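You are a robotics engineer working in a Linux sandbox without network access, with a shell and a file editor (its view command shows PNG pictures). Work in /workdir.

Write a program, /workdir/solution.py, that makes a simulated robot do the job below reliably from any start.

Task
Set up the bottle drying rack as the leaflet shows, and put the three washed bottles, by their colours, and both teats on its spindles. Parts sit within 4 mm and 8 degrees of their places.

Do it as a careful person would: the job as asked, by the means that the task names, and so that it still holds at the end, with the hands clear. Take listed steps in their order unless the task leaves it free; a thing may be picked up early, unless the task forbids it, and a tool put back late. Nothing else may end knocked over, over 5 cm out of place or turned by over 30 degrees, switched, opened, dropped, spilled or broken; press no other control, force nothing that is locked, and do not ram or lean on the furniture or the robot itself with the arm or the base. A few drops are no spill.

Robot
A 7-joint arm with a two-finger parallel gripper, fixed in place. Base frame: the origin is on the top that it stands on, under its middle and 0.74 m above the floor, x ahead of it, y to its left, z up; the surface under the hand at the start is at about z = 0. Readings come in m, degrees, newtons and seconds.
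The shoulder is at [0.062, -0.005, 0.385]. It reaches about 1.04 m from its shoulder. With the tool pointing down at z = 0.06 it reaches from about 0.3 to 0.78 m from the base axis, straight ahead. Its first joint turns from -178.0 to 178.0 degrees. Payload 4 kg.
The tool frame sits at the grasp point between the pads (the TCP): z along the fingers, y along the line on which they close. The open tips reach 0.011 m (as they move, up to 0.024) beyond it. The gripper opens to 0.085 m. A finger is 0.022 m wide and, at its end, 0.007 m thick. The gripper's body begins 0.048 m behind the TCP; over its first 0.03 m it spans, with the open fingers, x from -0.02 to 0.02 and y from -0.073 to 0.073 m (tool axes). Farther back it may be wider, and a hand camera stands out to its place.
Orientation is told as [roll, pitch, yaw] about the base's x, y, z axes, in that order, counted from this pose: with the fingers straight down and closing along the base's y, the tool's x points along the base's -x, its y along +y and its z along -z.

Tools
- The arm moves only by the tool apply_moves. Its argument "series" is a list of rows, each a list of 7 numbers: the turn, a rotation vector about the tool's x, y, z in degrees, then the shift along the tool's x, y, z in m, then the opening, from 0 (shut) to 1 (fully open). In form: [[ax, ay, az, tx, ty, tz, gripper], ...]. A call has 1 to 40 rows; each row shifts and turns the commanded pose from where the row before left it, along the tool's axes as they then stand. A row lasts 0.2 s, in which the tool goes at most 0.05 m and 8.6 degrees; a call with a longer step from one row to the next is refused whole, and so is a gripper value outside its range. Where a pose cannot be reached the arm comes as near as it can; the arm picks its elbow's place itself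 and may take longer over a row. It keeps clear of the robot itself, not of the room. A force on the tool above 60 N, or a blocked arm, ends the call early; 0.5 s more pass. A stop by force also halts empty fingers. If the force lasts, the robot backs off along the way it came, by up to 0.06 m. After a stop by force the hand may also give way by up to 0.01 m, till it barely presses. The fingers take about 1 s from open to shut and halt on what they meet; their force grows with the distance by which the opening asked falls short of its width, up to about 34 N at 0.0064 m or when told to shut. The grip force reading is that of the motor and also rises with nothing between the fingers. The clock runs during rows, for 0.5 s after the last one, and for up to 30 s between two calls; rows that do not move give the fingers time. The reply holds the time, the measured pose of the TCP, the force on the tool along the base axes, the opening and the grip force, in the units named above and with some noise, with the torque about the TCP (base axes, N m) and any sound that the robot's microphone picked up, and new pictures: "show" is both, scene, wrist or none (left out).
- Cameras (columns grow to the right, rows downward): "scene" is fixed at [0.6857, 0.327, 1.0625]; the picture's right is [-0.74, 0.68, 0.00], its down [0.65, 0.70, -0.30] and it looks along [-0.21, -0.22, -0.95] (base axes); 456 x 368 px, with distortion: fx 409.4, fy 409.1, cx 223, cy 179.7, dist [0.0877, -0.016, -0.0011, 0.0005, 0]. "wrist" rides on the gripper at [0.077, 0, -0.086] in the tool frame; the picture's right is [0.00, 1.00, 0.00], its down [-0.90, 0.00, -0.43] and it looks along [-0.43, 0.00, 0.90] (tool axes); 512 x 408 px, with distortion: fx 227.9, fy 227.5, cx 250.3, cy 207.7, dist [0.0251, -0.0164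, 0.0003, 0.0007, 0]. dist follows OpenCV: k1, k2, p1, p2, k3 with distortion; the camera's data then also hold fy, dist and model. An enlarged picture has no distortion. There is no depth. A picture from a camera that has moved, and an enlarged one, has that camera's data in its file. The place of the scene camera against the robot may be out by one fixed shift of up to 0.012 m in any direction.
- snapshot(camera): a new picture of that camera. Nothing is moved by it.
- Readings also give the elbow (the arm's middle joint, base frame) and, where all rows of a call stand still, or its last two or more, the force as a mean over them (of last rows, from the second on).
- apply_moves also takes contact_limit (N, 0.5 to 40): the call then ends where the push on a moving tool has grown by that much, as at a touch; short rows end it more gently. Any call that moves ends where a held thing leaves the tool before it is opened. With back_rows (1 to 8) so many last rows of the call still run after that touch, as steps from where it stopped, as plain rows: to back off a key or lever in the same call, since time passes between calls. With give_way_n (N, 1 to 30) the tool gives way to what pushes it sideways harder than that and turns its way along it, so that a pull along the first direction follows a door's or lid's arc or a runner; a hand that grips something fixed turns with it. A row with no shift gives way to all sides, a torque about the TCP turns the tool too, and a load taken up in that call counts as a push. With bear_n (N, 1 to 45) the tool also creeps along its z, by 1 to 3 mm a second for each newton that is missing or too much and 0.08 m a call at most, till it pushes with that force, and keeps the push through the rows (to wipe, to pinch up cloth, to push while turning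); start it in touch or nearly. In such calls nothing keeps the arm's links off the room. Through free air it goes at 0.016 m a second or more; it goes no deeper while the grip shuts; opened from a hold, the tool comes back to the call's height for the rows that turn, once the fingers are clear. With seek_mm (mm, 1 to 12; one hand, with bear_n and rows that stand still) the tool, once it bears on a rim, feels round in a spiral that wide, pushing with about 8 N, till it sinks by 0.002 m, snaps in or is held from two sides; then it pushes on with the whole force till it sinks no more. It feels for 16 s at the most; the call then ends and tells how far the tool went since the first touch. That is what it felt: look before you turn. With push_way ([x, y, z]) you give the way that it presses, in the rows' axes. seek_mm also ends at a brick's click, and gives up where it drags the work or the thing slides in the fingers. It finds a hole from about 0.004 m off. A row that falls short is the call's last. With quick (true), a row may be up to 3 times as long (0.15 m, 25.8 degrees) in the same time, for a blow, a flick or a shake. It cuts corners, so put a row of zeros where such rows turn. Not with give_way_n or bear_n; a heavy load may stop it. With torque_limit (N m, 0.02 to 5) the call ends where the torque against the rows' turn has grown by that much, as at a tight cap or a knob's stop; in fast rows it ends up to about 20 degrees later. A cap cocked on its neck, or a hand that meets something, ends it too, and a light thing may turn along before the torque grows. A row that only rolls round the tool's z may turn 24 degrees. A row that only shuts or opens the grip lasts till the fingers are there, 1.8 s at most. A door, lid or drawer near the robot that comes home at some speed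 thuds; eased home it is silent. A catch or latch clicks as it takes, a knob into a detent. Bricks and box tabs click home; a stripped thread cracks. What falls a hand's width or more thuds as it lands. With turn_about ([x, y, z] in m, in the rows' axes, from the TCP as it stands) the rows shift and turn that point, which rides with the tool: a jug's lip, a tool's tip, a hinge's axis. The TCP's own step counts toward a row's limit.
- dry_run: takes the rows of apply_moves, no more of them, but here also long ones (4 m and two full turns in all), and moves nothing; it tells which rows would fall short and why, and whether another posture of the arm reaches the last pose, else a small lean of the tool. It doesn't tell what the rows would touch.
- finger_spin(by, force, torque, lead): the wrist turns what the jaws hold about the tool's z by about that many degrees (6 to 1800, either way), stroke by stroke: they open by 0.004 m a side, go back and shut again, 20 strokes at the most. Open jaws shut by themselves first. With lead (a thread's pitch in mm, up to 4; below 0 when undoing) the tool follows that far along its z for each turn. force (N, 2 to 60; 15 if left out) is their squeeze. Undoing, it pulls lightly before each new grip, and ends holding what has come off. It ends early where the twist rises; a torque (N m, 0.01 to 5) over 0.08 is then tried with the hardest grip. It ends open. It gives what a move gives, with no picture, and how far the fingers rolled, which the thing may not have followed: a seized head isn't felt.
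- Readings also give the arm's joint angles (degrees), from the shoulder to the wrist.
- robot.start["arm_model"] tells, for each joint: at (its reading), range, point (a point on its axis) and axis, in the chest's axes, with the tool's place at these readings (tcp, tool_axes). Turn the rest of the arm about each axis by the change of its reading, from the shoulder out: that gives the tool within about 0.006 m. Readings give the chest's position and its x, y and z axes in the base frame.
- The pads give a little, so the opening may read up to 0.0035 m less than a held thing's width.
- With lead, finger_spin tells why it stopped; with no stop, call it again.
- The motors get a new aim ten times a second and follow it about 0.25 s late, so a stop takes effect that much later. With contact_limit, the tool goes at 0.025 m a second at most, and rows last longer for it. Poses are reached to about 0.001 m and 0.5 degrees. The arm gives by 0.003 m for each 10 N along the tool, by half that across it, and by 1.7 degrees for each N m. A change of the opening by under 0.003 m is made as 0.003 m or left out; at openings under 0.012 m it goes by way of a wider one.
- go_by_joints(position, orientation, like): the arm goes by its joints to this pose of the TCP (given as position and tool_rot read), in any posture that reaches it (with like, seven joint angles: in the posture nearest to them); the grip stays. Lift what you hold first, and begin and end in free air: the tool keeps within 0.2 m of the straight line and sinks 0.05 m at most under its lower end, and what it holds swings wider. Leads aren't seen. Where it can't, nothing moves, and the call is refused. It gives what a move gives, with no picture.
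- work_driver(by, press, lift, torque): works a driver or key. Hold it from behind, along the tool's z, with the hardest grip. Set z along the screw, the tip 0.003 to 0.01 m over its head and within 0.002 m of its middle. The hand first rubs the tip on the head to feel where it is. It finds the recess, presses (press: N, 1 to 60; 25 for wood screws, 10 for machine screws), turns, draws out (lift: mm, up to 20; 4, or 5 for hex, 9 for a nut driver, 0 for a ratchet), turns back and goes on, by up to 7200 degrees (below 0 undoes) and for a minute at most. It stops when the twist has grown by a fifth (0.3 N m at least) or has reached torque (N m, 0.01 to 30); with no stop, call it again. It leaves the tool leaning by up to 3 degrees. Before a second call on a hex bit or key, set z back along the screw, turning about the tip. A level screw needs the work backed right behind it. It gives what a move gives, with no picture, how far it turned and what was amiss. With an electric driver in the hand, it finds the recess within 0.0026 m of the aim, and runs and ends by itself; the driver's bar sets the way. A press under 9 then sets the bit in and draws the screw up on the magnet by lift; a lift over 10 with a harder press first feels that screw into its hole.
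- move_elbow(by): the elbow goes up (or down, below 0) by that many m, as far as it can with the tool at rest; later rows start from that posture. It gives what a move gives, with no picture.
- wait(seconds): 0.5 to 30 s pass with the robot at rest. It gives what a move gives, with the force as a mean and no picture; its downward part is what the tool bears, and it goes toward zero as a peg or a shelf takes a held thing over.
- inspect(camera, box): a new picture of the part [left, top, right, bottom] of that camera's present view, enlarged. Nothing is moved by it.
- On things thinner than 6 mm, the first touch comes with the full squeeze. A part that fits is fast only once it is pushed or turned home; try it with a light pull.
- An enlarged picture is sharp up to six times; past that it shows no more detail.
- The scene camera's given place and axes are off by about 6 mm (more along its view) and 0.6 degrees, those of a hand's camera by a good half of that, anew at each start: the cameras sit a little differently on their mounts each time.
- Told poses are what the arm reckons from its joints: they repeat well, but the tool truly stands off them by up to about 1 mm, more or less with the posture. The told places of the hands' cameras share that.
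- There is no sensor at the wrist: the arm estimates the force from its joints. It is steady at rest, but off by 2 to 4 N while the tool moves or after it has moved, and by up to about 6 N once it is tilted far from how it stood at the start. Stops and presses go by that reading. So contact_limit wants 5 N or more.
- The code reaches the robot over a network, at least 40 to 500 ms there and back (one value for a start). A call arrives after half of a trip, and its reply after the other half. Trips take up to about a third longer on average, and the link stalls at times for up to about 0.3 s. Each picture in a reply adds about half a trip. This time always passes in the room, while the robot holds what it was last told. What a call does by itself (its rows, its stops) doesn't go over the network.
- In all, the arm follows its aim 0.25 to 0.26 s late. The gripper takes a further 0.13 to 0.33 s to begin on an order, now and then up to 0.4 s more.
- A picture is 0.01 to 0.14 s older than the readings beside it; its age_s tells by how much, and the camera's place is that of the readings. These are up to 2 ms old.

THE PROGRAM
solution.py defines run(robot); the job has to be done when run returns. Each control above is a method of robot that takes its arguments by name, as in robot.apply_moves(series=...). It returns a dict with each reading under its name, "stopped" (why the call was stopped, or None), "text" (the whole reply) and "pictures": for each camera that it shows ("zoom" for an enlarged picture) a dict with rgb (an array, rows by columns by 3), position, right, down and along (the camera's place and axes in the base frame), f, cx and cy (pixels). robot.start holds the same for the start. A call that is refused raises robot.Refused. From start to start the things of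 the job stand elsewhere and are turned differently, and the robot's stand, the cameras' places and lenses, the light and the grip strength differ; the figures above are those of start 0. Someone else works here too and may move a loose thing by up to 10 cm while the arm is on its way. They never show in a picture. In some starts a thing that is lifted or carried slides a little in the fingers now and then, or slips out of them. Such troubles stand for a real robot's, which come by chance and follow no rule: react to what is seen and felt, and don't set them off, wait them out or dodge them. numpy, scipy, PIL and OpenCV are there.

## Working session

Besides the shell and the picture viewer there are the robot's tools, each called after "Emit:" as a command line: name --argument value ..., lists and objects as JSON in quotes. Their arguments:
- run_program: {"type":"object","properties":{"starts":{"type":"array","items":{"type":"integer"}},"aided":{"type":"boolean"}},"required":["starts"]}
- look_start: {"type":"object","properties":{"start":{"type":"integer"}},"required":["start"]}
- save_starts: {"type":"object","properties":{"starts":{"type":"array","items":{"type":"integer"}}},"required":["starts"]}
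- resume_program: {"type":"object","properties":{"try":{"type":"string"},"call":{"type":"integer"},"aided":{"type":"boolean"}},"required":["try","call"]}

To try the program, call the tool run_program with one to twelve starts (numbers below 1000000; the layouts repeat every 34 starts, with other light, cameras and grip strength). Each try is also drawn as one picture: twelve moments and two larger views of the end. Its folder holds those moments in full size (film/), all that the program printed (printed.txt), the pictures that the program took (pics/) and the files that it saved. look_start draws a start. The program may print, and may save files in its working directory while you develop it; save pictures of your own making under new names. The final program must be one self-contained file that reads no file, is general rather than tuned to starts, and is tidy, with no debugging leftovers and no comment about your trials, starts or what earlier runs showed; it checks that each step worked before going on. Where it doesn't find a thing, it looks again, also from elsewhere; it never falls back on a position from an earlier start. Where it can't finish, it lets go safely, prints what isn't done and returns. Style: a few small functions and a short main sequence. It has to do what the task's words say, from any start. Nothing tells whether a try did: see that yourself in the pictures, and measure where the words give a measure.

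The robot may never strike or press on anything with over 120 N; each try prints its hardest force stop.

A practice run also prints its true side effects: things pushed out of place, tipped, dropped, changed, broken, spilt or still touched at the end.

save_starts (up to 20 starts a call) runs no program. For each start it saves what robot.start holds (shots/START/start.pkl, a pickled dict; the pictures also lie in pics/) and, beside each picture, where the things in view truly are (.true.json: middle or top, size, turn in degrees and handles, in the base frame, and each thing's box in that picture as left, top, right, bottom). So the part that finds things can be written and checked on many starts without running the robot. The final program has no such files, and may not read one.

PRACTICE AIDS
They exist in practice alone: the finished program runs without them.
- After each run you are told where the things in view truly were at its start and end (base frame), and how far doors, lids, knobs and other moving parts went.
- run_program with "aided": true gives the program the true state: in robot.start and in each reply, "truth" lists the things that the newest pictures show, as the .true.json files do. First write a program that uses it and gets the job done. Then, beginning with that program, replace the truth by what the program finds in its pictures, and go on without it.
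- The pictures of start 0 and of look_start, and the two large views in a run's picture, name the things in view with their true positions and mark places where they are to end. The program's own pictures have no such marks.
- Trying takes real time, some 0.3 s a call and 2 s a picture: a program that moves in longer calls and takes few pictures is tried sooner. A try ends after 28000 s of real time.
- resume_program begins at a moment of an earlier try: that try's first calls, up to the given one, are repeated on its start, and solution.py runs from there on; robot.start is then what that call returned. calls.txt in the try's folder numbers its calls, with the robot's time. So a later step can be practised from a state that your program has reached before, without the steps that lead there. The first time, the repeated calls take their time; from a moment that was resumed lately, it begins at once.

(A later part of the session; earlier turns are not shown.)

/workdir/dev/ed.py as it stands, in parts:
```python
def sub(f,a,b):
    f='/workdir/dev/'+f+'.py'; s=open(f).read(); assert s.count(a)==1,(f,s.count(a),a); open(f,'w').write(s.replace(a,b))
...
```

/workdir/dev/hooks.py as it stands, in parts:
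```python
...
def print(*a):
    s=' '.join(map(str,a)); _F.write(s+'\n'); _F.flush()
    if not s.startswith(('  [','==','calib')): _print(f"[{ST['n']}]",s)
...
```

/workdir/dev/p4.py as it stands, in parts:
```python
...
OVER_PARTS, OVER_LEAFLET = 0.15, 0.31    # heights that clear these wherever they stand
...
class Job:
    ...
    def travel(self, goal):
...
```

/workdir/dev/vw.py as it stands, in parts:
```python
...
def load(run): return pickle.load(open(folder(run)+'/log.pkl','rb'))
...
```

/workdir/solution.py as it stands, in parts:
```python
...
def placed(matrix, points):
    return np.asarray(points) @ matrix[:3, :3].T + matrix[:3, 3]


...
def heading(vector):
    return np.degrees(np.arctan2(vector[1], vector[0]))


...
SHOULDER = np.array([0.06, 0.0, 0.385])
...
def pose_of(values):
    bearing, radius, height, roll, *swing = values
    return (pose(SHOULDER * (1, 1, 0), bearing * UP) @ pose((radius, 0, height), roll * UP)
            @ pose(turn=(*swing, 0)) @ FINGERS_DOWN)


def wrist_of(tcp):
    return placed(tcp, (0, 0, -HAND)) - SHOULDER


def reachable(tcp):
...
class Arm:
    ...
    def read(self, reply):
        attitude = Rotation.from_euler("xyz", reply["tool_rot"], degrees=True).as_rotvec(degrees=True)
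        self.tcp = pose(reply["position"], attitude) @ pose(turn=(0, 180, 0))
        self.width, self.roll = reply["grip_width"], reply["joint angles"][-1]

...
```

```bash
cd /workdir && cat dev/p3.py
```

```text
# ---------------------------------------------------------------- the arm

SHOULDER = np.array([0.06, 0.0, 0.385])
UPPER_ARM, FOREARM, HAND = 0.421, 0.314, 0.31
FULL_OPENING = 85 * MM
STAND = skin(block((-130, 125), (-155, 275), (0, 105)), 20 * MM)
FINGERS_DOWN = pose(turn=(180, 0, 0))


def hand_pose(place, facing, tilt=0):
    """Fingers down with the camera toward the heading facing; tilt swings the fingertips that way."""
    return pose(place, facing * UP) @ pose(turn=(0, -tilt, 0)) @ FINGERS_DOWN


def hand_blocks(opening):
    """The hand in the tool's axes: pads, finger links and palm, then wrist and camera."""
    half = min(opening / 2 / MM, 43)
    tip = 11 + 13 * np.sqrt(1 - (half / 43) ** 2)
    return [*[block((-11, 11), (side * half, side * (half + 12)), (tip - 38, tip)) for side in (-1, 1)],
            *[block((-19, 19), (side * half, side * (half + 30)), (-48, tip - 32)) for side in (-1, 1)],
            block((-20, 20), (-73, 73), (-78, -48)),
            block((-47, 47), (-50, 50), (-360, -70)), block((40, 100), (-45, 45), (-125, -70))]


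def hold_for(kind, where, facing, tilt):
    """The part's pose in the tool's axes when the hand takes it so, with its fingertips above the ground."""
    facing += heading(where[:3, 2] if kind.round else where[:3, 0])
    tcp = hand_pose(placed(where, kind.grip_at), facing, tilt) @ pose((0, 0, -kind.stand_off))
    tips = placed(tcp, hand_blocks(kind.width)[0])[:, 2].min()
    corner = 0.011 * abs(np.radians(tilt)) if lean(where) < 45 else 0
    return inv(raised(tcp, max(corner, bottom_of(kind, where) + 2 * MM - tips))) @ where


def slant(hold):
    """The angle between the fingers and the axis of the part that they hold."""
    return 180 - lean(hold)


def gap(blocks, where, cloud):
    """The least distance from these blocks, in this pose, to the cloud's points; at most 0.1."""
    lows, highs = np.min(blocks, axis=1)[:, None], np.max(blocks, axis=1)[:, None]
    points = placed(inv(where), cloud)
    points = points[((points > lows.min(0) - 0.1) & (points < highs.max(0) + 0.1)).all(1)]
    beyond = np.maximum(lows - points, points - highs)
    return np.min(norm(np.maximum(beyond, 0), axis=2) + np.minimum(beyond.max(2), 0), initial=0.1)


def stance(tcp, roll_near=0):
    """A pose as the arm takes it: heading, radius, height, the hand's roll and its swing from the vertical."""
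    offset, attitude = tcp[:3, 3] - SHOULDER, tcp @ FINGERS_DOWN
    *_, z, w = Rotation.from_matrix(attitude[:3, :3]).as_quat()
    facing = 2 * heading((w, z))
    roll = roll_near + wrap(facing - heading(offset) - roll_near)
    return np.array([heading(offset), norm(offset[:2]), tcp[2, 3], roll, *turn_of(spun(attitude, -facing))[:2]])


def pose_of(values):
    bearing, radius, height, roll, *swing = values
    return (pose(SHOULDER * (1, 1, 0), bearing * UP) @ pose((radius, 0, height), roll * UP)
            @ pose(turn=(*swing, 0)) @ FINGERS_DOWN)


def wrist_of(tcp):
    return placed(tcp, (0, 0, -HAND)) - SHOULDER


def reachable(tcp):
    wrist = wrist_of(tcp)
    span, outward = norm(wrist), unit(wrist * (1, 1, 0))
    if not 0.255 < span < 0.718 or norm(wrist[:2]) < 0.15:
        return False
    dip = np.arccos((span ** 2 + FOREARM ** 2 - UPPER_ARM ** 2) / (2 * span * FOREARM)) - np.arcsin(wrist[2] / span)
    forearm = np.cos(dip) * outward - np.sin(dip) * UP
    return forearm @ tcp[:3, 2] > np.cos(np.radians(110))


def eased(between, stride=0.04):
    """Poses along the curve between(0..1), a row apart, with a gentle start and end."""
    probes = [between(share) for share in np.linspace(0, 1, 9)]
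    rows = 8 * max(max(apart(a, b) / stride, norm(turn_of(inv(a) @ b)) / 7.5) for a, b in zip(probes, probes[1:]))
    count = int(rows) + 3
    speeds = np.cumsum([min(row + 1, count - row, 3) for row in range(count)])
    return [between(share) for share in speeds / speeds[-1]]


class Arm:
    def __init__(self, robot):
        self.robot = robot
        self.read(robot.start)
        self.aim, self.opening = self.tcp, min(self.width, FULL_OPENING)

    def read(self, reply):
        attitude = Rotation.from_euler("xyz", reply["tool_rot"], degrees=True).as_rotvec(degrees=True)
        self.tcp = pose(reply["position"], attitude) @ pose(turn=(0, 180, 0))
        self.width, self.roll = reply["grip_width"], reply["joint angles"][-1]

    def follow(self, path, **options):
        """Go through these poses; return why the arm stopped early, or None."""
        for first in range(0, len(path), 40):
            goals = path[first:first + 40]
            steps = [inv(start) @ goal for start, goal in zip([self.aim, *goals], goals)]
            rows = [[*turn_of(step), *step[:3, 3], self.opening / FULL_OPENING] for step in steps]
            reply = self.robot.apply_moves(series=np.array(rows).tolist(), **options)
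            self.read(reply)
            self.aim = goals[-1]
            if reply["stopped"]:
                self.aim = self.tcp
                return reply["stopped"]
        miss, twist = apart(self.aim, self.tcp), norm(turn_of(inv(self.aim) @ self.tcp))
        if miss > 1.5 * MM or twist > 0.7:
            self.aim = self.tcp
        return "the arm fell short" if miss > 8 * MM or twist > 4 else None

    def line(self, goal, stride=0.04):
        start, turn = self.aim, turn_of(inv(self.aim) @ goal)
        return eased(lambda share: pose(share * (goal - start)[:3, 3]) @ start @ pose(turn=share * turn), stride)

    def move(self, path):
        if stopped := self.follow(path):
            raise Setback(stopped)

    def go(self, goal):
        self.move(self.line(goal))

    def settle(self, goal, point):
        """Go to the goal, and correct the aim till this point of the tool stands right over its place."""
        self.go(goal)
        for _ in range(3):
            miss = placed(goal - self.tcp, point) * (1, 1, 0)
            if norm(miss) < 0.5 * MM:
                break
            self.move([pose(miss / 2) @ self.aim])

    def rise_to(self, height):
        if height > self.aim[2, 3]:
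            self.follow(self.line(at_height(self.aim, height)))

    def lower_to(self, height):
        """Go slowly down till the TCP is at this height or something is touched."""
        stride = np.clip((self.aim[2, 3] - height) / 18, 1 * MM, 3.5 * MM)
        self.follow(self.line(at_height(self.aim, height), stride), contact_limit=9)

    def wriggle(self, point, twist):
        """Press a little deeper, lead this point of the tool round in a small spiral and twist to and fro about it."""
        pivot, pressed, rows = placed(self.aim, point), raised(self.aim, -3.5 * MM), np.arange(37)
        radii = MM * np.interp(rows, (0, 4, 30, 36), (0, 1, 3.2, 0))
        shifts = [radius * pose(turn=30 * row * UP)[:3, 0] for row, radius in zip(rows, radii)]
        angles = twist * np.sin(np.radians(40 * rows))
        self.follow([pose(pivot + shift, angle * UP) @ pose(-pivot) @ pressed for shift, angle in zip(shifts, angles)])

    def travel(self, goal, is_clear):
        """Go up, across at the lowest height that is clear, and down to the goal."""
        start, end = stance(self.aim, self.roll), stance(goal, self.roll / 10)
        for height in np.arange(max(start[2], end[2]), 0.46, 0.01):
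            corners = [start, np.r_[start[:2], height, start[3:]], np.r_[end[:2], height, end[3:]], end]
            if all(is_clear(pose_of(values)) for values in np.linspace(corners[1], corners[2], 30)):
                legs = [(a, b) for a, b in zip(corners, corners[1:]) if norm(b - a) > 1e-6]
                return self.move([step for a, b in legs for step in eased(lambda share: pose_of(a + share * (b - a)))])
        raise Setback("there is no clear way")

    def grip(self, opening):
        self.opening = float(np.clip(opening, 0, FULL_OPENING))
        self.follow([self.aim])

    def holds(self, width):
        """Whether the fingers are kept apart by a thing of about this width."""
        return self.width - self.opening > 0.3 * MM and abs(self.width - width) < 5 * MM


class Cameras:
    """The two cameras, with the correction of the wrist camera's place on the hand."""

    def __init__(self, robot, arm):
        self.robot, self.arm = robot, arm
        self.first = robot.start["pictures"]["wrist"]
        self.mount, self.fix = inv(arm.tcp) @ camera_pose(self.first), np.eye(4)
        self.cast = None

    def scene(self):
        picture = self.robot.snapshot(camera="scene")["pictures"]["scene"]
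        return View(picture, camera_pose(picture), colour_cast(picture))

    def wrist(self, around=None, blockers=()):
        """A view from the wrist, enlarged around these points if any are given; its tcp is the hand's pose."""
        if around is None:
            picture = self.robot.snapshot(camera="wrist")["pictures"]["wrist"]
        else:
            picture = self.robot.inspect(camera="wrist", box=self.box(around))["pictures"]["zoom"]
        if self.cast is None:
            self.cast = colour_cast(picture)
        tcp = camera_pose(picture) @ inv(self.mount)
        hand = [placed(tcp, piece) for piece in hand_blocks(self.arm.width)[:5] + hand_blocks(self.arm.width - 6 * MM)[:2]]
        view = View(picture, camera_pose(picture) @ self.fix, self.cast, [*hand, *blockers])
        view.tcp = tcp
        return view

    def box(self, points):
        rays = placed(inv(self.arm.tcp @ self.mount @ self.fix), points)
        pixels = self.first["f"] * rays[:, :2] / np.maximum(rays[:, 2:], 0.02) + (self.first["cx"], self.first["cy"])
        size = np.array(self.first["rgb"].shape[1::-1])
        pixels = np.clip(pixels, 0, size)
        half = size / 2 * min(np.max((np.ptp(pixels, axis=0) + 45) / size), 1)
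        middle = np.clip((pixels.min(0) + pixels.max(0)) / 2, half, size - half)
        return np.r_[middle - half, middle + half].round().astype(int).tolist()
```

```bash
cd /workdir && cat dev/p4.py; cat dev/build.sh; cat dev/hooks.py; cat dev/x11.py
```

```text
# ---------------------------------------------------------------- the job

# How far a guess may be off, along and about the axes.
STANDING = (5 * MM, 5 * MM, 2 * MM, 0.1, 0.1, 2)
LYING_FLAT = (4 * MM, 4 * MM, 0.5 * MM, 0.1, 0.1, 2)
SEATED = (1.5 * MM, 1.5 * MM, 1 * MM, 1, 1, 1)
FREE = (5 * MM, 5 * MM, 5 * MM, 2, 2, 2)
TUMBLED = (5 * MM, 5 * MM, 5 * MM, 6, 6, 6)

TILTS = (0, 10, -10, 18, -18, 26, -26, 34, 42, 50)
NUDGES = MM * np.array([(0, 0, 0), (0, 0, 0), (-2, 0, 0), (2, 0, 0)])    # where to try a seat, in the tool's axes
OVER_PARTS, OVER_LEAFLET = 0.15, 0.31    # heights that clear these wherever they stand
TRAY_RIM, GRATE_TOP = 14 * MM, 22 * MM
HOME, FAR_FROM_HOME = 4.5 * MM, 30 * MM    # how far above its reckoned seat a part may come to a stop


class Job:
    def __init__(self, robot):
        self.arm = Arm(robot)
        self.cameras = Cameras(robot, self.arm)
        self.todo, self.done = list(STEPS), []
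        self.loose = {kind: [] for kind, _ in STEPS}
        self.leaflet = None
        self.rack = None      # the pose of the seated grate, or the one that it will have
        self.held = None      # the part in the fingers and its pose in the tool's axes
        self.spots = []       # where parts have stood, as (kind, pose)
        self.calibrated = False

    # ---- what stands where

    def base(self):
        return self.rack @ inv(GRATE_IN_BASE)

    def things(self, but=None):
        """Everything known on the table as (kind, pose), except what stands at the pose but."""
        things = [(kind, where) for kind, poses in self.loose.items() for where in poses]
        things += [(kind, self.rack @ seat) for kind, seat in self.done]
        things += [(BASE, self.base())] if self.rack is not None else []
        things += [(LEAFLET, raised(self.leaflet, 0.015))] if self.leaflet is not None else []
        return [(kind, where) for kind, where in things if but is None or apart(where, but) > 5 * MM]

    def cloud(self, but=None):
        return np.vstack([STAND, *[placed(where, kind.cloud) for kind, where in self.things(but)]])

    def on_table(self, point, view):
        """Whether a part seen there is within reach, and not just a drawing on the leaflet."""
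        leaflet = [] if self.leaflet is None else [rim_of(placed(self.leaflet, LEAFLET.points), view.eye)]
        return 0.15 < norm((point - SHOULDER)[:2]) < 1.0 and clear_of(leaflet, [point - view.eye])[0]

    def in_rack(self, point):
        return self.rack is not None and (abs(placed(inv(self.rack), point)[:2]) < (0.125, 0.08)).all()

    def left(self, kind):
        """How many parts of this kind must be loose."""
        return sum(kind is other for other, _ in self.todo) - (self.held is not None and self.held[0] is kind)

    def note(self, view):
        """Bring the list of loose parts up to date with those that stand in this view."""
        for kind, known in self.loose.items():
            seen = [where for where in (search(kind, view) if self.left(kind) else [])
                    if self.on_table(where[:3, 3], view) and not self.in_rack(where[:3, 3])]
            known = sorted(known, key=lambda where: view.holds(where[:3, 3]))
            self.loose[kind] = distinct([*filter(astray, known), *seen, *known], kind)[:self.left(kind)]

    def note_fallen(self, kind, view):
        """Note a part that this view shows fallen over or fallen onto the rack; tell whether it shows one."""
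        known = [where for other, where in self.things() if other is kind]
        for floor, rest in ((FLOOR, fallen(kind)), (GRATE_TOP, fallen(kind)), (GRATE_TOP, UPRIGHT)):
            for where in search(kind, view, floor, rest):
                middle = placed(where, kind.middle)
                if (self.on_table(middle, view) and self.in_rack(middle) == (floor == GRATE_TOP)
                        and not any(overlap(kind, where, other) for other in known)
                        and match(kind, [where], view, TUMBLED) is not None):
                    self.loose[kind].insert(0, where)
                    return True
        return False

    def note_base(self, view):
        """Take the base's place from this view; tell whether it shows the base."""
        found = search(BASE, view, floor=0)
        if found:
            self.rack = found[0] @ GRATE_IN_BASE
        return bool(found)

    def look_around(self, satisfied):
        """Look with both cameras, and again with the arm elsewhere, till a view satisfies."""
        view = self.cameras.scene()
        middle = heading(view.eye - view.camera[:3, 2] * view.eye[2] / view.camera[2, 2] - SHOULDER)
        for turn in (None, -40, 40, 0, -75, 75):
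            if turn is not None:
                self.travel(pose_of([middle + turn, 0.5, 0.36, 0, 0, -15]))
            for view in [view] if turn is None else [self.cameras.scene(), self.cameras.wrist()]:
                if satisfied(view):
                    return True
        return False

    # ---- moving

    def travel(self, goal):
        cloud, hand = self.cloud(), hand_blocks(max(self.arm.opening, self.arm.width))
        load = [(hand, np.eye(4))]
        if self.held:
            kind, hold = self.held
            load.append(([box_of(kind)], hold))
        least = OVER_LEAFLET if self.leaflet is None else OVER_PARTS
        if norm((goal - self.arm.aim)[:2, 3]) < 0.02 and norm(turn_of(inv(goal) @ self.arm.aim)) < 5:
            return self.arm.go(goal)

        def is_clear(tcp):
            return all(placed(tcp @ part, blocks)[..., 2].min() > least and gap(blocks, tcp @ part, cloud) > 18 * MM
                       for blocks, part in load)

        self.arm.travel(goal, is_clear)

    def lookout(self, where, roll, height=0.33, aside=0.0):
        """A pose from which the wrist camera looks down on this place."""
        facing = heading(where[:3, 3] - SHOULDER) + roll
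        return hand_pose(where[:3, 3] + height * UP, facing) @ pose((0.2 * height - 0.077, aside, 0.086))

    def best_turn(self, kind, where, hold):
        """The roomiest pose of the hand that holds the part so at this place, with its rating."""
        cloud, hand = self.cloud(but=where), hand_blocks(kind.width + kind.spare)
        cloud = cloud[norm(cloud[:, :2] - where[:2, 3], axis=1) < 0.3]
        options = [(-np.inf, None)]
        for angle in range(0, 360, 15) if spins_freely(kind, where) else [0]:
            tcp = spun(where, angle) @ inv(hold)
            if reachable(tcp) and reachable(raised(tcp, OVER_PARTS + 0.01 - bottom_of(kind, where))):
                room = min(gap(hand, tcp, cloud), placed(tcp, hand[2:])[..., 2].min() - TRAY_RIM)
                sight = gap([block((30, 80), (-20, 20), (-90, -20))], tcp, cloud)
                twist, wrist = abs(stance(tcp)[3]), wrist_of(tcp)
                cramped = max(0.3 - norm(wrist[:2]), 0) + max(0.25 - wrist[0], 0)    # the elbow would swing back
                options.append((0.1 * min(sight, 0.05) - 0.012 * np.exp(-room / (4 * MM)) - 0.05 * cramped
                                - 1e-5 * twist - 2e-4 * max(twist - 135, 0), tcp))
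        return max(options, key=lambda option: option[0])

    def best_spot(self, kind, hold):
        """The pose of the hand that stands the part, held so, where it is easy to take again, with its rating."""
        cloud, options = self.cloud(), [(-np.inf, None)]
        for other, spot in self.spots:
            if other.size > kind.size - 3 * MM and gap([box_of(kind)], spot, cloud) > 0:
                setting, goal = self.best_turn(kind, spot, hold)
                taking, _ = self.best_turn(kind, spot, hold_for(kind, spot, 0, 0))
                options.append((setting + max(taking, -0.05), goal))
        return max(options, key=lambda option: option[0])

    def plan_hold(self, kind, where, seat):
        """The pose of the hand that is best for taking the part here and for seating it or standing it up."""
        options = [(-np.inf, None)]
        for tilt, facing in product(TILTS, [0] if spins_freely(kind, where) else [0, 180]):
            hold = hold_for(kind, where, facing, tilt)
            taking, grasp = self.best_turn(kind, where, hold)
            if grasp is not None:
                setting, _ = self.best_spot(kind, hold) if lean(where) > 45 else self.best_turn(kind, self.rack @ seat, hold)
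                options.append((taking + setting - 4e-4 * slant(hold), grasp))
        return max(options, key=lambda option: option[0])[1]

    def plan_look(self, kind, guess, seat):
        """A pose from which to measure a loose part: if possible, right over the one for taking it."""
        grasp = None if astray(guess) else self.plan_hold(kind, guess, seat)
        if grasp is not None:
            return at_height(grasp, OVER_PARTS + 0.04)
        offset = placed(guess, kind.middle) - SHOULDER
        return pose_of([heading(offset), np.clip(norm(offset[:2]) - 0.05, 0.3, 0.62), OVER_PARTS + 0.04, 0, 0, -10])

    # ---- measuring

    def look_at(self, kind, where):
        """A close view of a thing, which knows the other things that may hide it."""
        eye = (self.arm.tcp @ self.cameras.mount)[:3, 3]
        farthest = norm(where[:2, 3] - eye[:2]) if kind.round else np.inf
        others = [(other, place) for other, place in self.things() if other.round
                  and norm(place[:2, 3] - where[:2, 3]) > 0.02 and norm(place[:2, 3] - eye[:2]) < farthest]
        if self.held:
            others.append((self.held[0], self.arm.tcp @ self.held[1]))
        blockers = [placed(place, piece) for other, place in others for piece in other.body]
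        return self.cameras.wrist(placed(where, kind.points), blockers)

    def measure_rack(self, kind):
        """Measure the rack's pose by the base or by the grate in it; tell whether it is there."""
        offset = GRATE_IN_BASE if kind is BASE else np.eye(4)
        guess = self.rack @ inv(offset)
        where = match(kind, [guess], self.look_at(kind, guess), LYING_FLAT)
        if where is not None:
            self.rack = at_height(where @ offset, GRATE_IN_BASE[2, 3])
        return where is not None

    def measure_held(self):
        """Measure how the part lies in the fingers, where it may have slid down."""
        kind, hold = self.held
        view = self.cameras.wrist(placed(self.arm.tcp @ hold, kind.points))
        frame = view.tcp @ np.diag([1, min(self.arm.width / kind.width, 1) if kind.soft else 1, 1, 1])
        guesses = [raised(frame @ hold, -slide * MM) for slide in ((0,) if kind.soft else (0, 7, 14))]
        slack = (3 * MM, 1 * MM, (0.3 if kind.soft else 3) * MM, 0.2, kind.swing, 0.3)
        where = match(kind, guesses, view, slack, frame, favour=0.06)
        if where is None:
            raise Setback(f"the {kind.name} is not in the fingers as it was")
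        self.held = kind, inv(frame) @ where

    def measure_loose(self, kind, guess):
        view = self.look_at(kind, guess)
        guesses = [guess] if kind.round and lean(guess) < 45 else [guess, spun(guess, 180, kind.middle)]
        where = match(kind, guesses, view, TUMBLED if astray(guess) else STANDING)
        return where if where is not None and rightly_pale(kind, where, view) else None

    def measure_seated(self, kind, seat):
        """The pose in which the wrist camera, from where it is, sees the part on its seat, or None."""
        self.measure_rack(BASE if kind is GRATE else GRATE)
        goal = self.rack @ seat
        sight = unit((self.arm.tcp @ self.cameras.mount)[:3, 3] - placed(goal, kind.middle))
        if sight[2] > np.cos(np.radians(kind.side_view)):
            return None
        cocked = [spun(goal, angle) @ pose((4 * MM, 0, 4 * MM), (0, 15, 0)) for angle in range(0, 360, 45)]
        return match(kind, [goal, *cocked] if kind.side_view else [goal], self.look_at(kind, goal), SEATED, favour=0.04)

    def sits(self, step, where):
        return (where is not None and norm(placed(where - self.rack @ step.seat, step.kind.middle)) < 4 * MM
                and lean(where) < (6 if step.kind.round else 2.5))

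    # ---- taking stock

    def calibrate(self):
        """See the base from all sides, and correct the wrist camera's place so that the views agree."""
        sightings = []
        for roll, height, aside in ((-135, 0.31, 0.05), (-45, 0.25, -0.04), (45, 0.31, 0.05), (135, 0.25, -0.04)):
            self.travel(self.lookout(self.base(), roll, height, aside))
            wide = self.cameras.wrist()
            self.note_base(wide)
            view = self.look_at(BASE, self.base())
            where = match(BASE, [self.base()], view, FREE)
            if where is None:
                raise Setback("the base is not where it was")
            self.cameras.cast += tint_over(BASE, where, view)
            if sightings:
                self.note(wide)
            sightings.append((view.camera @ inv(self.cameras.fix), inv(view.camera) @ where))
        corners = block((-110, 110), (-65, 65), [25])

        def disagreement(x):
            fix, base = pose(x[:3] * MM, x[3:6]), pose((*x[6:8] * MM, 0), x[8] * UP) @ self.base()
            misses = [placed(camera @ fix @ seen, corners) - placed(base, corners) for camera, seen in sightings]
            return np.r_[np.ravel(misses) / MM, x[:6] * (0.1, 0.1, 0.1, 1, 1, 1)]

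        result = least_squares(disagreement, np.zeros(9))
        if np.std(result.fun) > 1.2:
            raise Setback("the views of the base disagree")
        self.cameras.fix, self.calibrated = pose(result.x[:3] * MM, result.x[3:6]), True
        self.rack = pose((*result.x[6:8] * MM, 0), result.x[8] * UP) @ self.rack

    def survey(self):
        """Find the leaflet, the base and the loose parts."""
        def fixtures_found(view):
            self.leaflet = next(iter(search(LEAFLET, view)), None) if self.leaflet is None else self.leaflet
            self.note_base(view)
            self.note(view)
            return self.leaflet is not None and self.rack is not None

        if not self.look_around(fixtures_found) and self.rack is None:
            raise Setback("the drip base is nowhere to be seen")
        self.calibrate()

    def uncovered(self):
        """The steps done whose parts have nothing on them."""
        return [step for step in self.done
                if not any(kind.round and covers(where, self.rack @ step.seat) for kind, where in self.things())]

    def check(self, steps):
        """Find the rack again, and take back each of these steps whose part is not seen on its seat from any side."""
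        askew = {}
        self.arm.grip(FULL_OPENING)
        for roll in (45, -45, -135, 135):
            self.travel(hand_pose(placed(self.rack, 0.17 * UP), heading(self.rack[:3, 3] - SHOULDER) + roll))
            if not self.measure_rack(BASE):
                if not self.note_base(self.cameras.wrist()):
                    self.look_around(self.note_base)
                raise Setback("the rack is not where it was")
            seen = {step: self.measure_seated(*step) for step in steps}
            askew.update({step: where for step, where in seen.items() if where is not None})
            steps = [step for step in steps if not self.sits(step, seen[step])]
            if not steps:
                return
        for step in steps:
            self.done.remove(step)
            self.loose[step.kind][:0] = [askew[step]] if step in askew else []
        self.todo = [step for step in STEPS if step not in self.done]
        raise Setback(f"the {steps[0].kind.name} is not on its seat")

    # ---- the steps

    def find(self, kind):
        """Look for the loose parts of this kind that are not known: for standing ones first, then for a fallen one."""
        def all_known():
            return len(self.loose[kind]) >= self.left(kind)

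        if not all_known() and not self.look_around(lambda view: self.note(view) or all_known()):
            self.look_around(lambda view: self.note_fallen(kind, view))

    def approach(self, kind, seat):
        """Find a loose part and stand over it with open fingers; return its pose and the hand's to take it."""
        for _ in range(6):
            self.find(kind)
            if not self.loose[kind]:
                break
            guess = max(self.loose[kind], key=lambda where: apart(where, self.rack @ seat) < 0.03)    # one in the way
            self.travel(self.plan_look(kind, guess, seat))
            self.note(wide := self.cameras.wrist())
            guess = min(self.loose[kind], key=lambda where: apart(where, guess))
            self.loose[kind] = [other for other in self.loose[kind] if other is not guess]
            if (where := self.measure_loose(kind, guess)) is None:
                self.note_fallen(kind, wide)
                continue
            self.loose[kind].insert(0, where)
            if (grasp := self.plan_hold(kind, where, seat)) is not None:
                self.arm.grip(kind.width + kind.spare)
                self.travel(at_height(grasp, max(top_of(kind, where) + 0.035, grasp[2, 3] + 0.02)))
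                return where, grasp
        raise Setback(f"no {kind.name} was found within reach")

    def pick(self, kind, seat):
        guess, grasp = self.approach(kind, seat)
        where = self.measure_loose(kind, guess)
        if where is None:
            raise Setback(f"the {kind.name} has been moved")
        grasp = where @ inv(guess) @ grasp
        self.arm.go(at_height(grasp, self.arm.tcp[2, 3] - 5 * MM))
        self.arm.lower_to(grasp[2, 3])
        if apart(self.arm.tcp, grasp) > 4 * MM:
            raise Setback(f"the fingers met something on the way to the {kind.name}")
        self.arm.grip(kind.width - 5 * MM if kind.soft else 0)
        if not self.arm.holds(kind.width):
            raise Setback(f"the fingers did not close on the {kind.name}")
        hold = inv(self.arm.tcp) @ where
        hold[1, 3] -= placed(hold, kind.grip_at)[1]
        self.held = kind, hold
        if not astray(where):
            self.spots.append((kind, where))
        del self.loose[kind][0]

    def hover(self, seat, height, landmark):
        """Hold the part so high over its seat (the grate a little aside, to see past it) and measure the rack."""
        kind, hold = self.held
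        goal = raised(self.rack @ seat @ inv(hold), height)
        aside = 0.035 * self.rack[:3, 1] + 0.025 * unit(goal[:3, 0] * (1, 1, 0))
        self.travel(pose(aside) @ goal if kind is GRATE else goal)
        if not self.measure_rack(landmark):
            raise Setback("the rack is not where it was")

    def press_home(self, goal):
        """Lower the held part, wriggling it where it catches; return how far above the goal the hand stays."""
        (kind, hold), before = self.held, np.inf
        while True:
            self.arm.lower_to(goal[2, 3] - 3 * MM)
            left = self.arm.tcp[2, 3] - goal[2, 3]
            if not HOME < left < min(before - 1.5 * MM, FAR_FROM_HOME):
                return left
            self.arm.wriggle(hold[:3, 3], 10 if kind.round else 0.5)
            before = left

    def put(self, kind, seat):
        """Bring the held part over its seat and lower it; where it stops short, lift it, look and try again."""
        _, goal = self.best_turn(kind, self.rack @ seat, self.held[1])
        if goal is None:
            raise Setback(f"the {kind.name} cannot be brought to its seat as it is held")
        seat = inv(self.rack) @ goal @ self.held[1]
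        if kind is not GRATE:
            self.hover(seat, OVER_PARTS - (self.rack @ seat)[2, 3], BASE)
        for nudge in NUDGES:
            self.hover(seat, kind.entry + 0.022, BASE if kind is GRATE else GRATE)
            self.measure_held()
            goal = self.rack @ seat @ inv(self.held[1]) @ pose(nudge)
            self.arm.settle(raised(goal, kind.entry + 6 * MM), self.held[1][:3, 3])
            left = self.press_home(goal)
            if left <= HOME:
                return self.release()
            if left > FAR_FROM_HOME:
                break
        raise Setback(f"the {kind.name} does not go home")

    def release(self):
        (kind, hold), self.held = self.held, None
        self.arm.grip(kind.width + kind.spare)
        self.arm.rise_to(top_of(kind, self.arm.tcp @ hold) + 0.06)

    def park(self):
        """Stand the held part on a free spot."""
        kind, hold = self.held
        _, goal = self.best_spot(kind, hold)
        if goal is None:
            raise Setback(f"there is no place to set the {kind.name} down")
        self.spots = [(other, spot) for other, spot in self.spots if apart(spot, goal @ hold) > 0.01]
        self.travel(raised(goal, 0.03))
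        self.arm.lower_to(goal[2, 3] - 15 * MM)
        self.loose[kind].insert(0, goal @ hold)
        self.release()

    def mount(self, step):
        self.pick(*step)
        if step.kind.round and slant(self.held[1]) > 14:    # it would hide its seat: take it anew, upright
            self.park()
            self.pick(*step)
        self.put(*step)
        self.todo.remove(step)
        self.done.append(step)
        if not self.sits(step, self.measure_seated(*step)):
            self.check([step])

    def recover(self):
        """Get clear with empty fingers; a part that is still held is set down first."""
        self.arm.grip(self.arm.opening)
        if self.held and self.arm.holds(self.held[0].width):
            self.park()
        self.held = None
        self.arm.grip(max(self.arm.opening, self.arm.width + 14 * MM))
        self.arm.rise_to(OVER_PARTS + 0.03)

    def let_go(self):
        """Lower what is held till it touches something, and leave it there."""
        if self.held:
            kind, hold = self.held
            self.arm.lower_to(self.arm.tcp[2, 3] - bottom_of(kind, self.arm.tcp @ hold) - 5 * MM)
            self.release()

    def work(self):
        """Take stock, mount what is still to be mounted, and check the whole."""
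        if self.calibrated:
            self.check(self.uncovered())
        else:
            self.survey()
        while self.todo:
            self.mount(self.todo[0])
        self.check(self.uncovered())


def succeeds(robot, action):
    try:
        action()
    except (Setback, robot.Refused) as setback:
        print(f"Setback: {setback}")
        return False
    return True


def run(robot):
    job = Job(robot)
    for _ in range(15):
        if succeeds(robot, job.work):
            print("The rack is set up, with the bottles and teats on it.")
            return
        if not any(succeeds(robot, job.recover) for _ in range(4)):
            succeeds(robot, job.let_go)
            break
    print("Not done:", ", ".join(kind.name for kind, _ in job.todo) or "the final check")
#!/bin/bash
cd /workdir; cat dev/p1.py dev/p2.py dev/p3.py dev/p4.py > solution.py
[ "$1" = dev ] && cat dev/hooks.py >> solution.py
python3 -c "import ast;ast.parse(open('solution.py').read())" && wc -l solution.py


# ======== DEV HOOKS
import pickle, time, traceback, sys, base64, re
np.set_printoptions(precision=1, suppress=True, linewidth=200)
KEY={BASE:'drip base',GRATE:'rack grate',TALL:'tall',SHORT:'short',TEAT:'teat',PINK:'pink',BLUE:'blue',YELLOW:'yellow',LEAFLET:'leaflet'}
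BYNAME={k.name:k for k in KEY}
_print=print; _F=open('dev.txt','w')
def print(*a):
    s=' '.join(map(str,a)); _F.write(s+'\n'); _F.flush()
    if not s.startswith(('  [','==','calib')): _print(f"[{ST['n']}]",s)
LOG=[]; ST=dict(truth=[],t=0,n=0,pic=None)
def _truth_err(kind,W):
    T=[t for t in ST['truth'] if KEY.get(kind,'rack grate') in t['name']]
    if not T: return 'unseen'
    mid=kind.middle+((0,-.01,0) if kind is BASE else 0); c=placed(W,mid)
    t=min(T,key=lambda t:norm(c-t['centre'])); e=(c-t['centre'])*1e3
    return f"err {e} lean {lean(W):.1f}/{t['tilt']}"+('' if kind.round else f" yaw {wrap(heading(W[:3,0])-t['yaw']):.1f}")
class Proxy:
    def __init__(s,r):
        s._r=r; s.start=r.start; s.Refused=r.Refused
        if 'wrist' not in (s.start.get('pictures') or {}): s.start=r.snapshot(camera='wrist') | {k:v for k,v in r.start.items() if k not in('pictures',)}
    def __getattr__(s,name):
        f=getattr(s._r,name)
        def g(**k):
            r=f(**k); ST['n']+=1; ST['t']=r.get('time',ST['t'])
            if r.get('pictures'):
                ST['pic']=list(r['pictures'].values())[0]; t=r.get('truth') or []; ST['truth']=t['things'] if isinstance(t,dict) else t
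            if 'seek_mm' in k: print(f"  [{ST['n']}] seek {r['stopped']}")
            elif r.get('stopped') and 'by as much as was asked' not in r['stopped']: print(f"t={ST['t']} STOP",r['stopped'][:120],np.array(r['position'])*1e3)
            if name=='apply_moves':
                snd=[l for l in r['text'].split('\n') if 'sound' in l or 'heard' in l]
                if snd: print(f"  [{ST['n']}] t={ST['t']}",snd)
                ST['last']=r; e=np.array(r['elbow'])-SHOULDER; p=np.array(r['position'])-SHOULDER; w=wrist_of(pose(r['position'],Rotation.from_euler('xyz',r['tool_rot'],degrees=True).as_rotvec(degrees=True))@pose(turn=(0,180,0)))
                ST.setdefault('elb',[]).append((ST['n'],*np.array(r['elbow'])*1e3,e@np.cross(UP,unit(w*(1,1,0)))*1e3,*w*1e3,*r['joint angles']))
            return r
        return g
_fit=fit
def fit(*a,**k):
    r=_fit(*a,**k); ST['fit']=r; return r
_match=match
def match(kind,guesses,v,slack,*a,**k):
    r=_match(kind,guesses,v,slack,*a,**k); W,s=ST['fit']; guess=guesses[0]
    who=sys._getframe(1).f_code.co_name
    print(f"  [{ST['n']}] {who:13s} {kind.name:13s} sup {s:.2f} moved {(W-guess)[:3,3]*1e3} {_truth_err(kind,W)}")
    if who=='measure_held':
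        T=[t for t in ST['truth'] if KEY[kind] in t['name']]; c=placed(guess,kind.middle)
        if T:
            t=min(T,key=lambda t:norm(c-t['centre'])); d=(t['centre']-c)@v.tcp[:3,:3]*1e3
            if norm(d)>4.5 or abs(t['tilt']-lean(guess))>2.5: print('  [slide',kind.name,d,'tilt',t['tilt'],'fit',_truth_err(kind,W),'%.2f'%s)
    LOG.append(dict(n=ST['n'],who=who,kind=kind.name,guess=guess,W=W,sup=s,pic=ST['pic'],camera=v.camera,tcp=getattr(v,'tcp',None),blocked=v.blocked,cast=ST['job'].cameras.cast.copy(),truth=ST['truth'],slack=slack))
    return r
_settle=Arm.settle
def settle(self,goal,point):
    n=ST['n']; _settle(self,goal,point); print(f"  [{ST['n']}] settle {ST['n']-n} miss(tool) {placed(self.tcp-goal,point)@goal[:3,:3]*1e3}"); ST['settled']=True
Arm.settle=settle
_lower=Arm.lower_to
def lower_to(self,h):
    _lower(self,h); L=ST['last']; left=(self.tcp[2,3]-h)*1e3
    print(f"  [{ST['n']}] lower left {left:.1f} F {L['contact_force']} stop {bool(L['stopped'])} stance {stance(self.tcp)*(1,1e3,1e3,1,1,1)} j7 {self.roll}")
    if left>7.5 and ST['job'].held and sys._getframe(1).f_code.co_name=='press_home': ST.setdefault('jams',[]).append(f"{ST['job'].held[0].name.split()[0]}{left-3:.0f}@{ST['n']}")
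Arm.lower_to=lower_to
_grip=Arm.grip
def grip(self,o):
    r=_grip(self,o)
    if o<self.width+.0005: print(f"  [{ST['n']}] grip {self.width*1e3:.1f} {ST['last']['gripper_force']}")
    return r
Arm.grip=grip
def _dump(j):
    d=dict(n=ST['n'],done=[[i for i,s in enumerate(STEPS) if s is t][0] for t in j.done],loose={k.name:v for k,v in j.loose.items()},leaflet=j.leaflet,rack=j.rack,
           held=j.held and (j.held[0].name,j.held[1]),fix=j.cameras.fix,cast=j.cameras.cast,opening=j.arm.opening,spots=[(k.name,w) for k,w in j.spots])
    ST.setdefault('states',{})[ST['n']]=d
def _load(j,d):
    j.done=[STEPS[i] for i in d['done']]; j.todo=[s for i,s in enumerate(STEPS) if i not in d['done']]; j.loose={BYNAME[k]:v for k,v in d['loose'].items()}
    j.leaflet=d['leaflet']; j.rack=d['rack']; j.held=d['held'] and (BYNAME[d['held'][0]],d['held'][1]); j.cameras.fix=d['fix']; j.cameras.cast=d['cast']; j.arm.opening=d['opening']; ST['n']=d['n']; j.spots=[(BYNAME[k],w) for k,w in d['spots']]
_init=Job.__init__
def init(self,robot): _init(self,robot); ST['job']=self
Job.__init__=init
_mount=Job.mount
def mount(self,*a):
    _dump(self); print(f"== {self.todo[0].kind.name} t={ST['t']} call {ST['n']}"); return _mount(self,*a)
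Job.mount=mount
_recover=Job.recover
def recover(self,*a):
    _dump(self); return _recover(self,*a)
Job.recover=recover
_survey=Job.survey
def survey(self):
    if 'RESUME' not in globals(): return _survey(self)
    _load(self,pickle.loads(base64.b64decode(RESUME))); self.calibrated=True
    if RESUME_RECOVER: raise Setback('resumed')
Job.survey=survey
_ls=least_squares
def least_squares(f,x):
    r=_ls(f,x); print('calib',r.x.round(2).tolist(),'std %.2f'%np.std(r.fun)); return r
_run=run
def run(robot):
    try: _run(Proxy(robot))
    except Exception: print(traceback.format_exc()[-400:])
    finally:
        pickle.dump(LOG,open('log.pkl','wb')); E=np.array(ST['elb']); np.save('elb.npy',E); print('elbow minx %.0f minz %.0f side %.0f..%.0f'%(E[:,1].min(),E[:,3].min(),E[:,4].min(),E[:,4].max())); pickle.dump(ST.get('states'),open('states.pkl','wb')); print('end t',ST['t'],'done',len(ST['job'].done),'jams',*ST.get('jams',[]))

# forced drops
_put=Job.put; DROP={}
def put(self,kind,seat):
    rng=np.random.default_rng(int(abs(self.arm.robot.start['position'][0])*1e4)+len(self.done))
    if kind in DROPS and kind not in DROP:
        DROP[kind]=1
        free=[s for o,s in self.spots if o is GRATE][0][:2,3]
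        place=np.r_[free+rng.uniform(-.02,.02,2),.16]
        if DROP_ON_RACK: place=np.r_[self.rack[:2,3]+rng.uniform(-.04,.04,2),.2]
        r=norm((place-SHOULDER)[:2])
        goal=hand_pose(place,heading(place-SHOULDER)+rng.uniform(-50,50),0 if kind is GRATE else 30 if r>.5 else -30)
        self.travel(goal); o=self.arm.opening; self.arm.grip(.085); self.arm.rise_to(.2); self.arm.grip(o)
        raise Setback('forced drop of '+kind.name)
    return _put(self,kind,seat)
Job.put=put
```

```bash
cd /workdir && ls runs | tail -8; grep -n -i "setback\|STOP" runs/034_start3/dev.txt | head -30; cat runs/034_start3/calls.txt | sed -n 1,5p; python3 - <<'E'
import numpy as np
np.set_printoptions(precision=0,suppress=True,linewidth=200)
E=np.load('/workdir/runs/034_start3/elb.npy'); print(E[-40:])
E
```

```text
032_start23
032_start3
033_start10
033_start18
033_start27
034_start21
034_start3
034_start6
9:  [21] lower left -0.3 F [-0.9, 0.4, 1.8] stop False stance [-72.6 378.5  38.8 -17.3   0.3   0. ] j7 13.9
14:  [29] lower left 1.5 F [0.5, 1.4, 5.8] stop False stance [ -44.4  541.6   47.5 -138.    -0.1    0.1] j7 -100.1
21:  [41] lower left 1.2 F [1.1, 0.0, 2.7] stop False stance [-37.1 719.6  89.9 -52.7  -0.1 -10.2] j7 -43.4
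25:Setback: forced drop of tall spindle
36:  [62] lower left -0.1 F [1.6, 0.8, 2.7] stop False stance [-82.1 314.7  87.4   5.2  -0.1   0.1] j7 50.5
42:  [73] lower left 3.0 F [-1.1, 1.6, 9.4] stop False stance [-45.2 451.4 104.2  -4.3  -0.   -0.1] j7 21.3
50:  [85] lower left 0.2 F [-0.6, 1.1, 1.6] stop False stance [-32.1 678.1  88.4 -55.8  -0.2   0. ] j7 -40.9
56:  [94] lower left 2.8 F [-2.2, 4.7, 8.7] stop False stance [-39.4 506.5 105.7  -5.7  -0.   -0.5] j7 18.0
64:  [106] lower left -0.6 F [0.9, 0.0, 3.1] stop False stance [-26.3 641.   86.8 -52.1  -0.1   0.1] j7 -33.2
70:  [115] lower left 14.4 F [-0.1, 1.7, 2.5] stop True stance [-35.  568.2 115.5   0.5  -0.   -0.7] j7 19.3
71:  [117] lower left 2.2 F [-0.8, 1.7, 8.0] stop False stance [-35.  568.3 103.3   0.2  -0.1  -0.8] j7 18.6
79:  [129] lower left -0.3 F [0.2, 1.2, 1.5] stop False stance [-63.7 439.2  46.3  -4.7   0.1   0. ] j7 29.8
84:Setback: forced drop of short spindle
98:Setback: the arm fell short
99:Setback: the arm fell short
112:Setback: the arm fell short
113:Setback: the arm fell short
126:Setback: the arm fell short
127:Setback: the arm fell short
140:Setback: the arm fell short
141:Setback: the arm fell short
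154:Setback: the arm fell short
155:Setback: the arm fell short
168:Setback: the arm fell short
169:Setback: the arm fell short
182:Setback: the arm fell short
1 0.1 s snapshot
2 4.3 s apply_moves
3 4.4 s snapshot
4 5.1 s inspect
5 9.7 s apply_moves
[[ 239.  184.  -66.  782.   38.  305. -290.  273.  -26.   19.   25.   96.  -12.   52.   11.]
 [ 242.   81. -165.  771.   91. -184. -375.  275.  -80.   23.   51.   97.  -23.   55.   21.]
 [ 243.   82. -166.  771.   92. -183. -377.  275.  -80.   23.   51.   97.  -23.   55.   20.]
 [ 244.   82. -166.  771.   92. -183. -376.  275.  -80.   23.   51.   97.  -23.   55.   20.]
 [ 245.   82. -166.  771.   92. -183. -376.  275.  -80.   23.   51.   97.  -23.   55.   20.]
 [ 246.  282. -171.  699.   28.  378. -357.  116.  -36.   42.   12.   88.  -10.   51.   54.]
 [ 247.  282. -170.  699.   29.  379. -357.  117.  -36.   41.   12.   88.  -10.   51.   54.]
 [ 248.  282. -170.  699.   29.  379. -357.  117.  -36.   41.   12.   88.  -10.   51.   54.]
 [ 249.  282. -170.  699.   29.  379. -357.  117.  -36.   41.   12.   88.  -10.   51.   54.]
 [ 250.  290. -169.  694.   28.  390. -351.  108.  -35.   43.   12.   88.  -10.   50.   53.]
 [ 261.  140. -127.  778.   65.   46. -416.  274.  -55.   20.   39.   97.  -19.   53.   17.]
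 [ 264.  191.    1.  785.    8.  418.  -23.  275.    3.   18.    8.   96.   -3.   51.    3.]
 [ 267.  178.  -66.  783.   34.  302. -287.  274.  -27.   18.   23.   96.  -10.   52.   10.]
 [ 270.   78. -163.  772.   88. -185. -376.  276.  -81.   22.   49.   96.  -22.   55.   20.]
 [ 271.   78. -164.  772.   88. -184. -376.  275.  -81.   22.   50.   96.  -22.   55.   19.]
 [ 272.   78. -164.  772.   88. -184. -376.  275.  -81.   22.   50.   96.  -22.   55.   19.]
 [ 273.   78. -164.  772.   88. -184. -376.  275.  -81.   22.   50.   96.  -22.   55.   19.]
 [ 274.  284. -170.  698.   28.  379. -354.  112.  -36.   42.   12.   89.  -10.   50.   54.]
 [ 275.  283. -169.  699.   29.  379. -354.  113.  -36.   42.   12.   89.  -10.   50.   54.]
 [ 276.  283. -169.  699.   29.  379. -354.  113.  -36.   42.   12.   89.  -10.   50.   54.]
 [ 277.  283. -169.  699.   29.  379. -354.  113.  -36.   42.   12.   89.  -10.   50.   54.]
 [ 278.  291. -170.  693.   28.  391. -351.  109.  -35.   43.   11.   88.  -10.   51.   53.]
 [ 289.  135. -127.  779.   60.   48. -416.  274.  -57.   20.   37.   96.  -17.   53.   16.]
 [ 292.  190.   -1.  785.    7.  417.  -25.  275.    2.   18.    8.   96.   -4.   51.    3.]
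 [ 295.  177.  -67.  784.   33.  302. -289.  275.  -27.   18.   22.   96.  -11.   52.   10.]
 [ 298.   79. -162.  773.   88. -182. -376.  277.  -81.   22.   50.   97.  -22.   55.   19.]
 [ 299.   79. -162.  773.   88. -182. -376.  277.  -80.   22.   50.   97.  -22.   55.   19.]
 [ 300.   79. -162.  773.   88. -182. -376.  277.  -80.   22.   50.   97.  -22.   55.   19.]
 [ 301.   79. -162.  773.   88. -182. -376.  277.  -80.   22.   50.   97.  -22.   55.   19.]
 [ 302.  279. -171.  701.   25.  378. -355.  118.  -37.   41.   11.   89.  -10.   50.   53.]
 [ 303.  278. -171.  701.   24.  378. -355.  118.  -37.   41.   11.   89.  -10.   50.   53.]
 [ 304.  278. -171.  701.   24.  378. -355.  118.  -37.   41.   11.   89.  -10.   50.   53.]
 [ 305.  278. -171.  701.   24.  378. -355.  118.  -37.   41.   11.   89.  -10.   50.   53.]
 [ 306.  287. -172.  695.   25.  388. -351.  108.  -36.   42.   10.   88.   -9.   50.   53.]
 [ 317.  136. -128.  779.   62.   45. -416.  273.  -57.   20.   37.   97.  -18.   53.   17.]
 [ 320.  194.   -2.  784.    5.  421.  -24.  273.    1.   18.    7.   95.   -3.   52.    3.]
 [ 323.  181.  -67.  782.   34.  306. -289.  274.  -26.   19.   23.   96.  -11.   52.   10.]
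 [ 326.   76. -164.  772.   86. -184. -379.  274.  -82.   22.   48.   96.  -22.   55.   19.]
 [ 327.   76. -165.  772.   87. -184. -379.  274.  -82.   22.   48.   96.  -22.   55.   19.]
 [ 328.   76. -165.  772.   87. -184. -379.  274.  -82.   22.   48.   96.  -22.   55.   19.]]
```

```bash
cd /workdir && ls shots | wc -l && python3 - <<'E'
import json,glob,numpy as np
B=[]
for s in range(34):
    f=glob.glob(f'shots/{s}/pics/*scene*.true.json')
    if not f: continue
    T=json.load(open(f[0])); T=T['things'] if isinstance(T,dict) else T
    cam=json.load(open(f[0].replace('.true','')))
    e=np.array(cam['position']); a=np.array(cam['along']); m=e-a*e[2]/a[2]
    b=[(np.degrees(np.arctan2(t['centre'][1],t['centre'][0]-.06)),np.hypot(t['centre'][1],t['centre'][0]-.06)) for t in T if any(k in t['name'] for k in('spindle','teat','bottle','grate','base')) and 'leaflet' not in t['name']]
    b=np.array(b); print(s,'mid %.0f'%np.degrees(np.arctan2(m[1],m[0]-.06)),'bearing %.0f..%.0f'%(b[:,0].min(),b[:,0].max()),'r %.2f..%.2f'%(b[:,1].min(),b[:,1].max()),len(b))
E
grep -n -i "setback" runs/034_start6/dev.txt | head -30
```

```text
40
0 mid 11 bearing -20..53 r 0.26..0.70 13
1 mid -42 bearing -85..-19 r 0.27..0.79 14
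2 mid 11 bearing -20..59 r 0.24..0.70 13
3 mid -43 bearing -78..-23 r 0.34..0.88 13
4 mid -40 bearing -84..-17 r 0.23..0.81 13
5 mid -35 bearing -73..-14 r 0.26..0.83 13
6 mid 53 bearing 25..89 r 0.31..0.79 12
7 mid -37 bearing -84..-17 r 0.23..0.80 13
8 mid -41 bearing -76..-17 r 0.30..0.85 13
9 mid -44 bearing -85..-19 r 0.27..0.75 13
10 mid 68 bearing 20..73 r 0.26..0.78 12
11 mid 11 bearing -20..66 r 0.27..0.70 13
12 mid 11 bearing -20..60 r 0.25..0.70 13
13 mid -0 bearing -27..49 r 0.20..0.72 14
14 mid -38 bearing -73..-15 r 0.26..0.81 13
15 mid -49 bearing -94..-25 r 0.25..0.76 13
16 mid -36 bearing -95..-19 r 0.20..0.75 13
17 mid 6 bearing -35..28 r 0.25..0.83 13
18 mid -33 bearing -73..-15 r 0.26..0.80 12
19 mid -32 bearing -73..-15 r 0.26..0.83 14
20 mid 7 bearing -27..50 r 0.21..0.72 13
21 mid 14 bearing -20..61 r 0.24..0.70 13
22 mid -40 bearing -84..-13 r 0.23..0.79 14
23 mid -36 bearing -73..-13 r 0.26..0.80 14
24 mid -26 bearing -58..-12 r 0.25..0.87 12
25 mid -37 bearing -73..-14 r 0.26..0.84 13
26 mid -46 bearing -78..-23 r 0.34..0.84 14
27 mid -48 bearing -93..-24 r 0.29..0.74 13
28 mid -33 bearing -73..-12 r 0.26..0.86 13
29 mid -41 bearing -85..-18 r 0.27..0.81 14
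30 mid -2 bearing -46..26 r 0.26..0.81 13
31 mid 11 bearing -27..54 r 0.20..0.72 12
32 mid -52 bearing -93..-26 r 0.29..0.84 13
33 mid -24 bearing -58..-10 r 0.25..0.86 14
26:Setback: forced drop of tall spindle
91:Setback: forced drop of short spindle
105:Setback: the arm fell short
139:Setback: no short spindle was found within reach
161:Setback: no short spindle was found within reach
182:Setback: no short spindle was found within reach
203:Setback: no short spindle was found within reach
224:Setback: no short spindle was found within reach
245:Setback: no short spindle was found within reach
266:Setback: no short spindle was found within reach
287:Setback: no short spindle was found within reach
308:Setback: no short spindle was found within reach
329:Setback: no short spindle was found within reach
350:Setback: no short spindle was found within reach
371:Setback: no short spindle was found within reach
```

```bash
cd /workdir && python3 - <<'E'
import sys; sys.path.insert(0,'dev')
from ed import *
sub('dev/p4.py',"self.travel(pose_of([middle + turn, 0.5, 0.36, 0, 0, -15]))","self.travel(pose_of([np.clip(middle + turn, -95, 95), 0.5, 0.36, 0, 0, -15]))")
sub('dev/p4.py',"""        offset = placed(guess, kind.middle) - SHOULDER
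        return pose_of([heading(offset), np.clip(norm(offset[:2]) - 0.05, 0.3, 0.62), OVER_PARTS + 0.04, 0, 0, -10])""",
"""        offset = (placed(guess, kind.middle) - SHOULDER)[:2]
        radius, swing = np.clip(norm(offset) - 0.05, 0.3, 0.7), np.interp(norm(offset), (0.6, 0.9), (-10, -40))
        return pose_of([heading(offset), radius, OVER_PARTS + 0.04, 0, 0, swing])""")
E
cat dev/ed.py; bash dev/build.sh dev; cat dev/x11.py >> solution.py; echo "DROPS=(SHORT,BLUE,TEAT); DROP_ON_RACK=False" >> solution.py; grep -n "plan_look\|swing" dev/p4.py
```

```text
def sub(f,a,b):
    f='/workdir/dev/'+f+'.py'; s=open(f).read(); assert s.count(a)==1,(f,s.count(a),a); open(f,'w').write(s.replace(a,b))
def between(f,a,b,new):
    f='/workdir/dev/'+f+'.py'; s=open(f).read(); i=s.index(a); j=s.index(b,i) if b else len(s); open(f,'w').write(s[:i]+new+s[j:])
1221 solution.py
133:                cramped = max(0.3 - norm(wrist[:2]), 0) + max(0.25 - wrist[0], 0)    # the elbow would swing back
159:    def plan_look(self, kind, guess, seat):
195:        slack = (3 * MM, 1 * MM, (0.3 if kind.soft else 3) * MM, 0.2, kind.swing, 0.3)
306:            self.travel(self.plan_look(kind, guess, seat))Traceback (most recent call last):
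  File "<stdin>", line 3, in <module>
  File "/workdir/dev/ed.py", line 2, in sub
    f='/workdir/dev/'+f+'.py'; s=open(f).read(); assert s.count(a)==1,(f,s.count(a),a); open(f,'w').write(s.replace(a,b))
                                 ~~~~^^^
FileNotFoundError: [Errno 2] No such file or directory: '/workdir/dev/dev/p4.py.py'
```

```bash
cd /workdir && python3 - <<'E'
import sys; sys.path.insert(0,'dev')
from ed import *
sub('p4',"self.travel(pose_of([middle + turn, 0.5, 0.36, 0, 0, -15]))","self.travel(pose_of([np.clip(middle + turn, -95, 95), 0.5, 0.36, 0, 0, -15]))")
sub('p4',"""        offset = placed(guess, kind.middle) - SHOULDER
        return pose_of([heading(offset), np.clip(norm(offset[:2]) - 0.05, 0.3, 0.62), OVER_PARTS + 0.04, 0, 0, -10])""",
"""        offset = (placed(guess, kind.middle) - SHOULDER)[:2]
        radius, swing = np.clip(norm(offset) - 0.05, 0.3, 0.7), np.interp(norm(offset), (0.6, 0.9), (-10, -40))
        return pose_of([heading(offset), radius, OVER_PARTS + 0.04, 0, 0, swing])""")
E
bash dev/build.sh dev; cat dev/x11.py >> solution.py; echo "DROPS=(SHORT,BLUE,TEAT); DROP_ON_RACK=False" >> solution.py
python3 - <<'E'
import sys; sys.path.insert(0,'/workdir')
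src=''.join(open(f'/workdir/dev/p{i}.py').read() for i in (1,2,3,4)); exec(src)
for r in np.arange(.2,1.0,.05):
    p=pose_of([0,np.clip(r-.05,.3,.7),.19,0,0,np.interp(r,(.6,.9),(-10,-40))]); print(round(r,2),reachable(p),norm(wrist_of(p)).round(3))
E
```

```text
1222 solution.py
0.2 True 0.27
0.25 True 0.27
0.3 True 0.27
0.35 True 0.27
0.4 True 0.316
0.45 True 0.363
0.5 True 0.411
0.55 True 0.46
0.6 True 0.508
0.65 True 0.53
0.7 True 0.552
0.75 True 0.575
0.8 True 0.55
0.85 True 0.526
0.9 True 0.503
0.95 True 0.503
```

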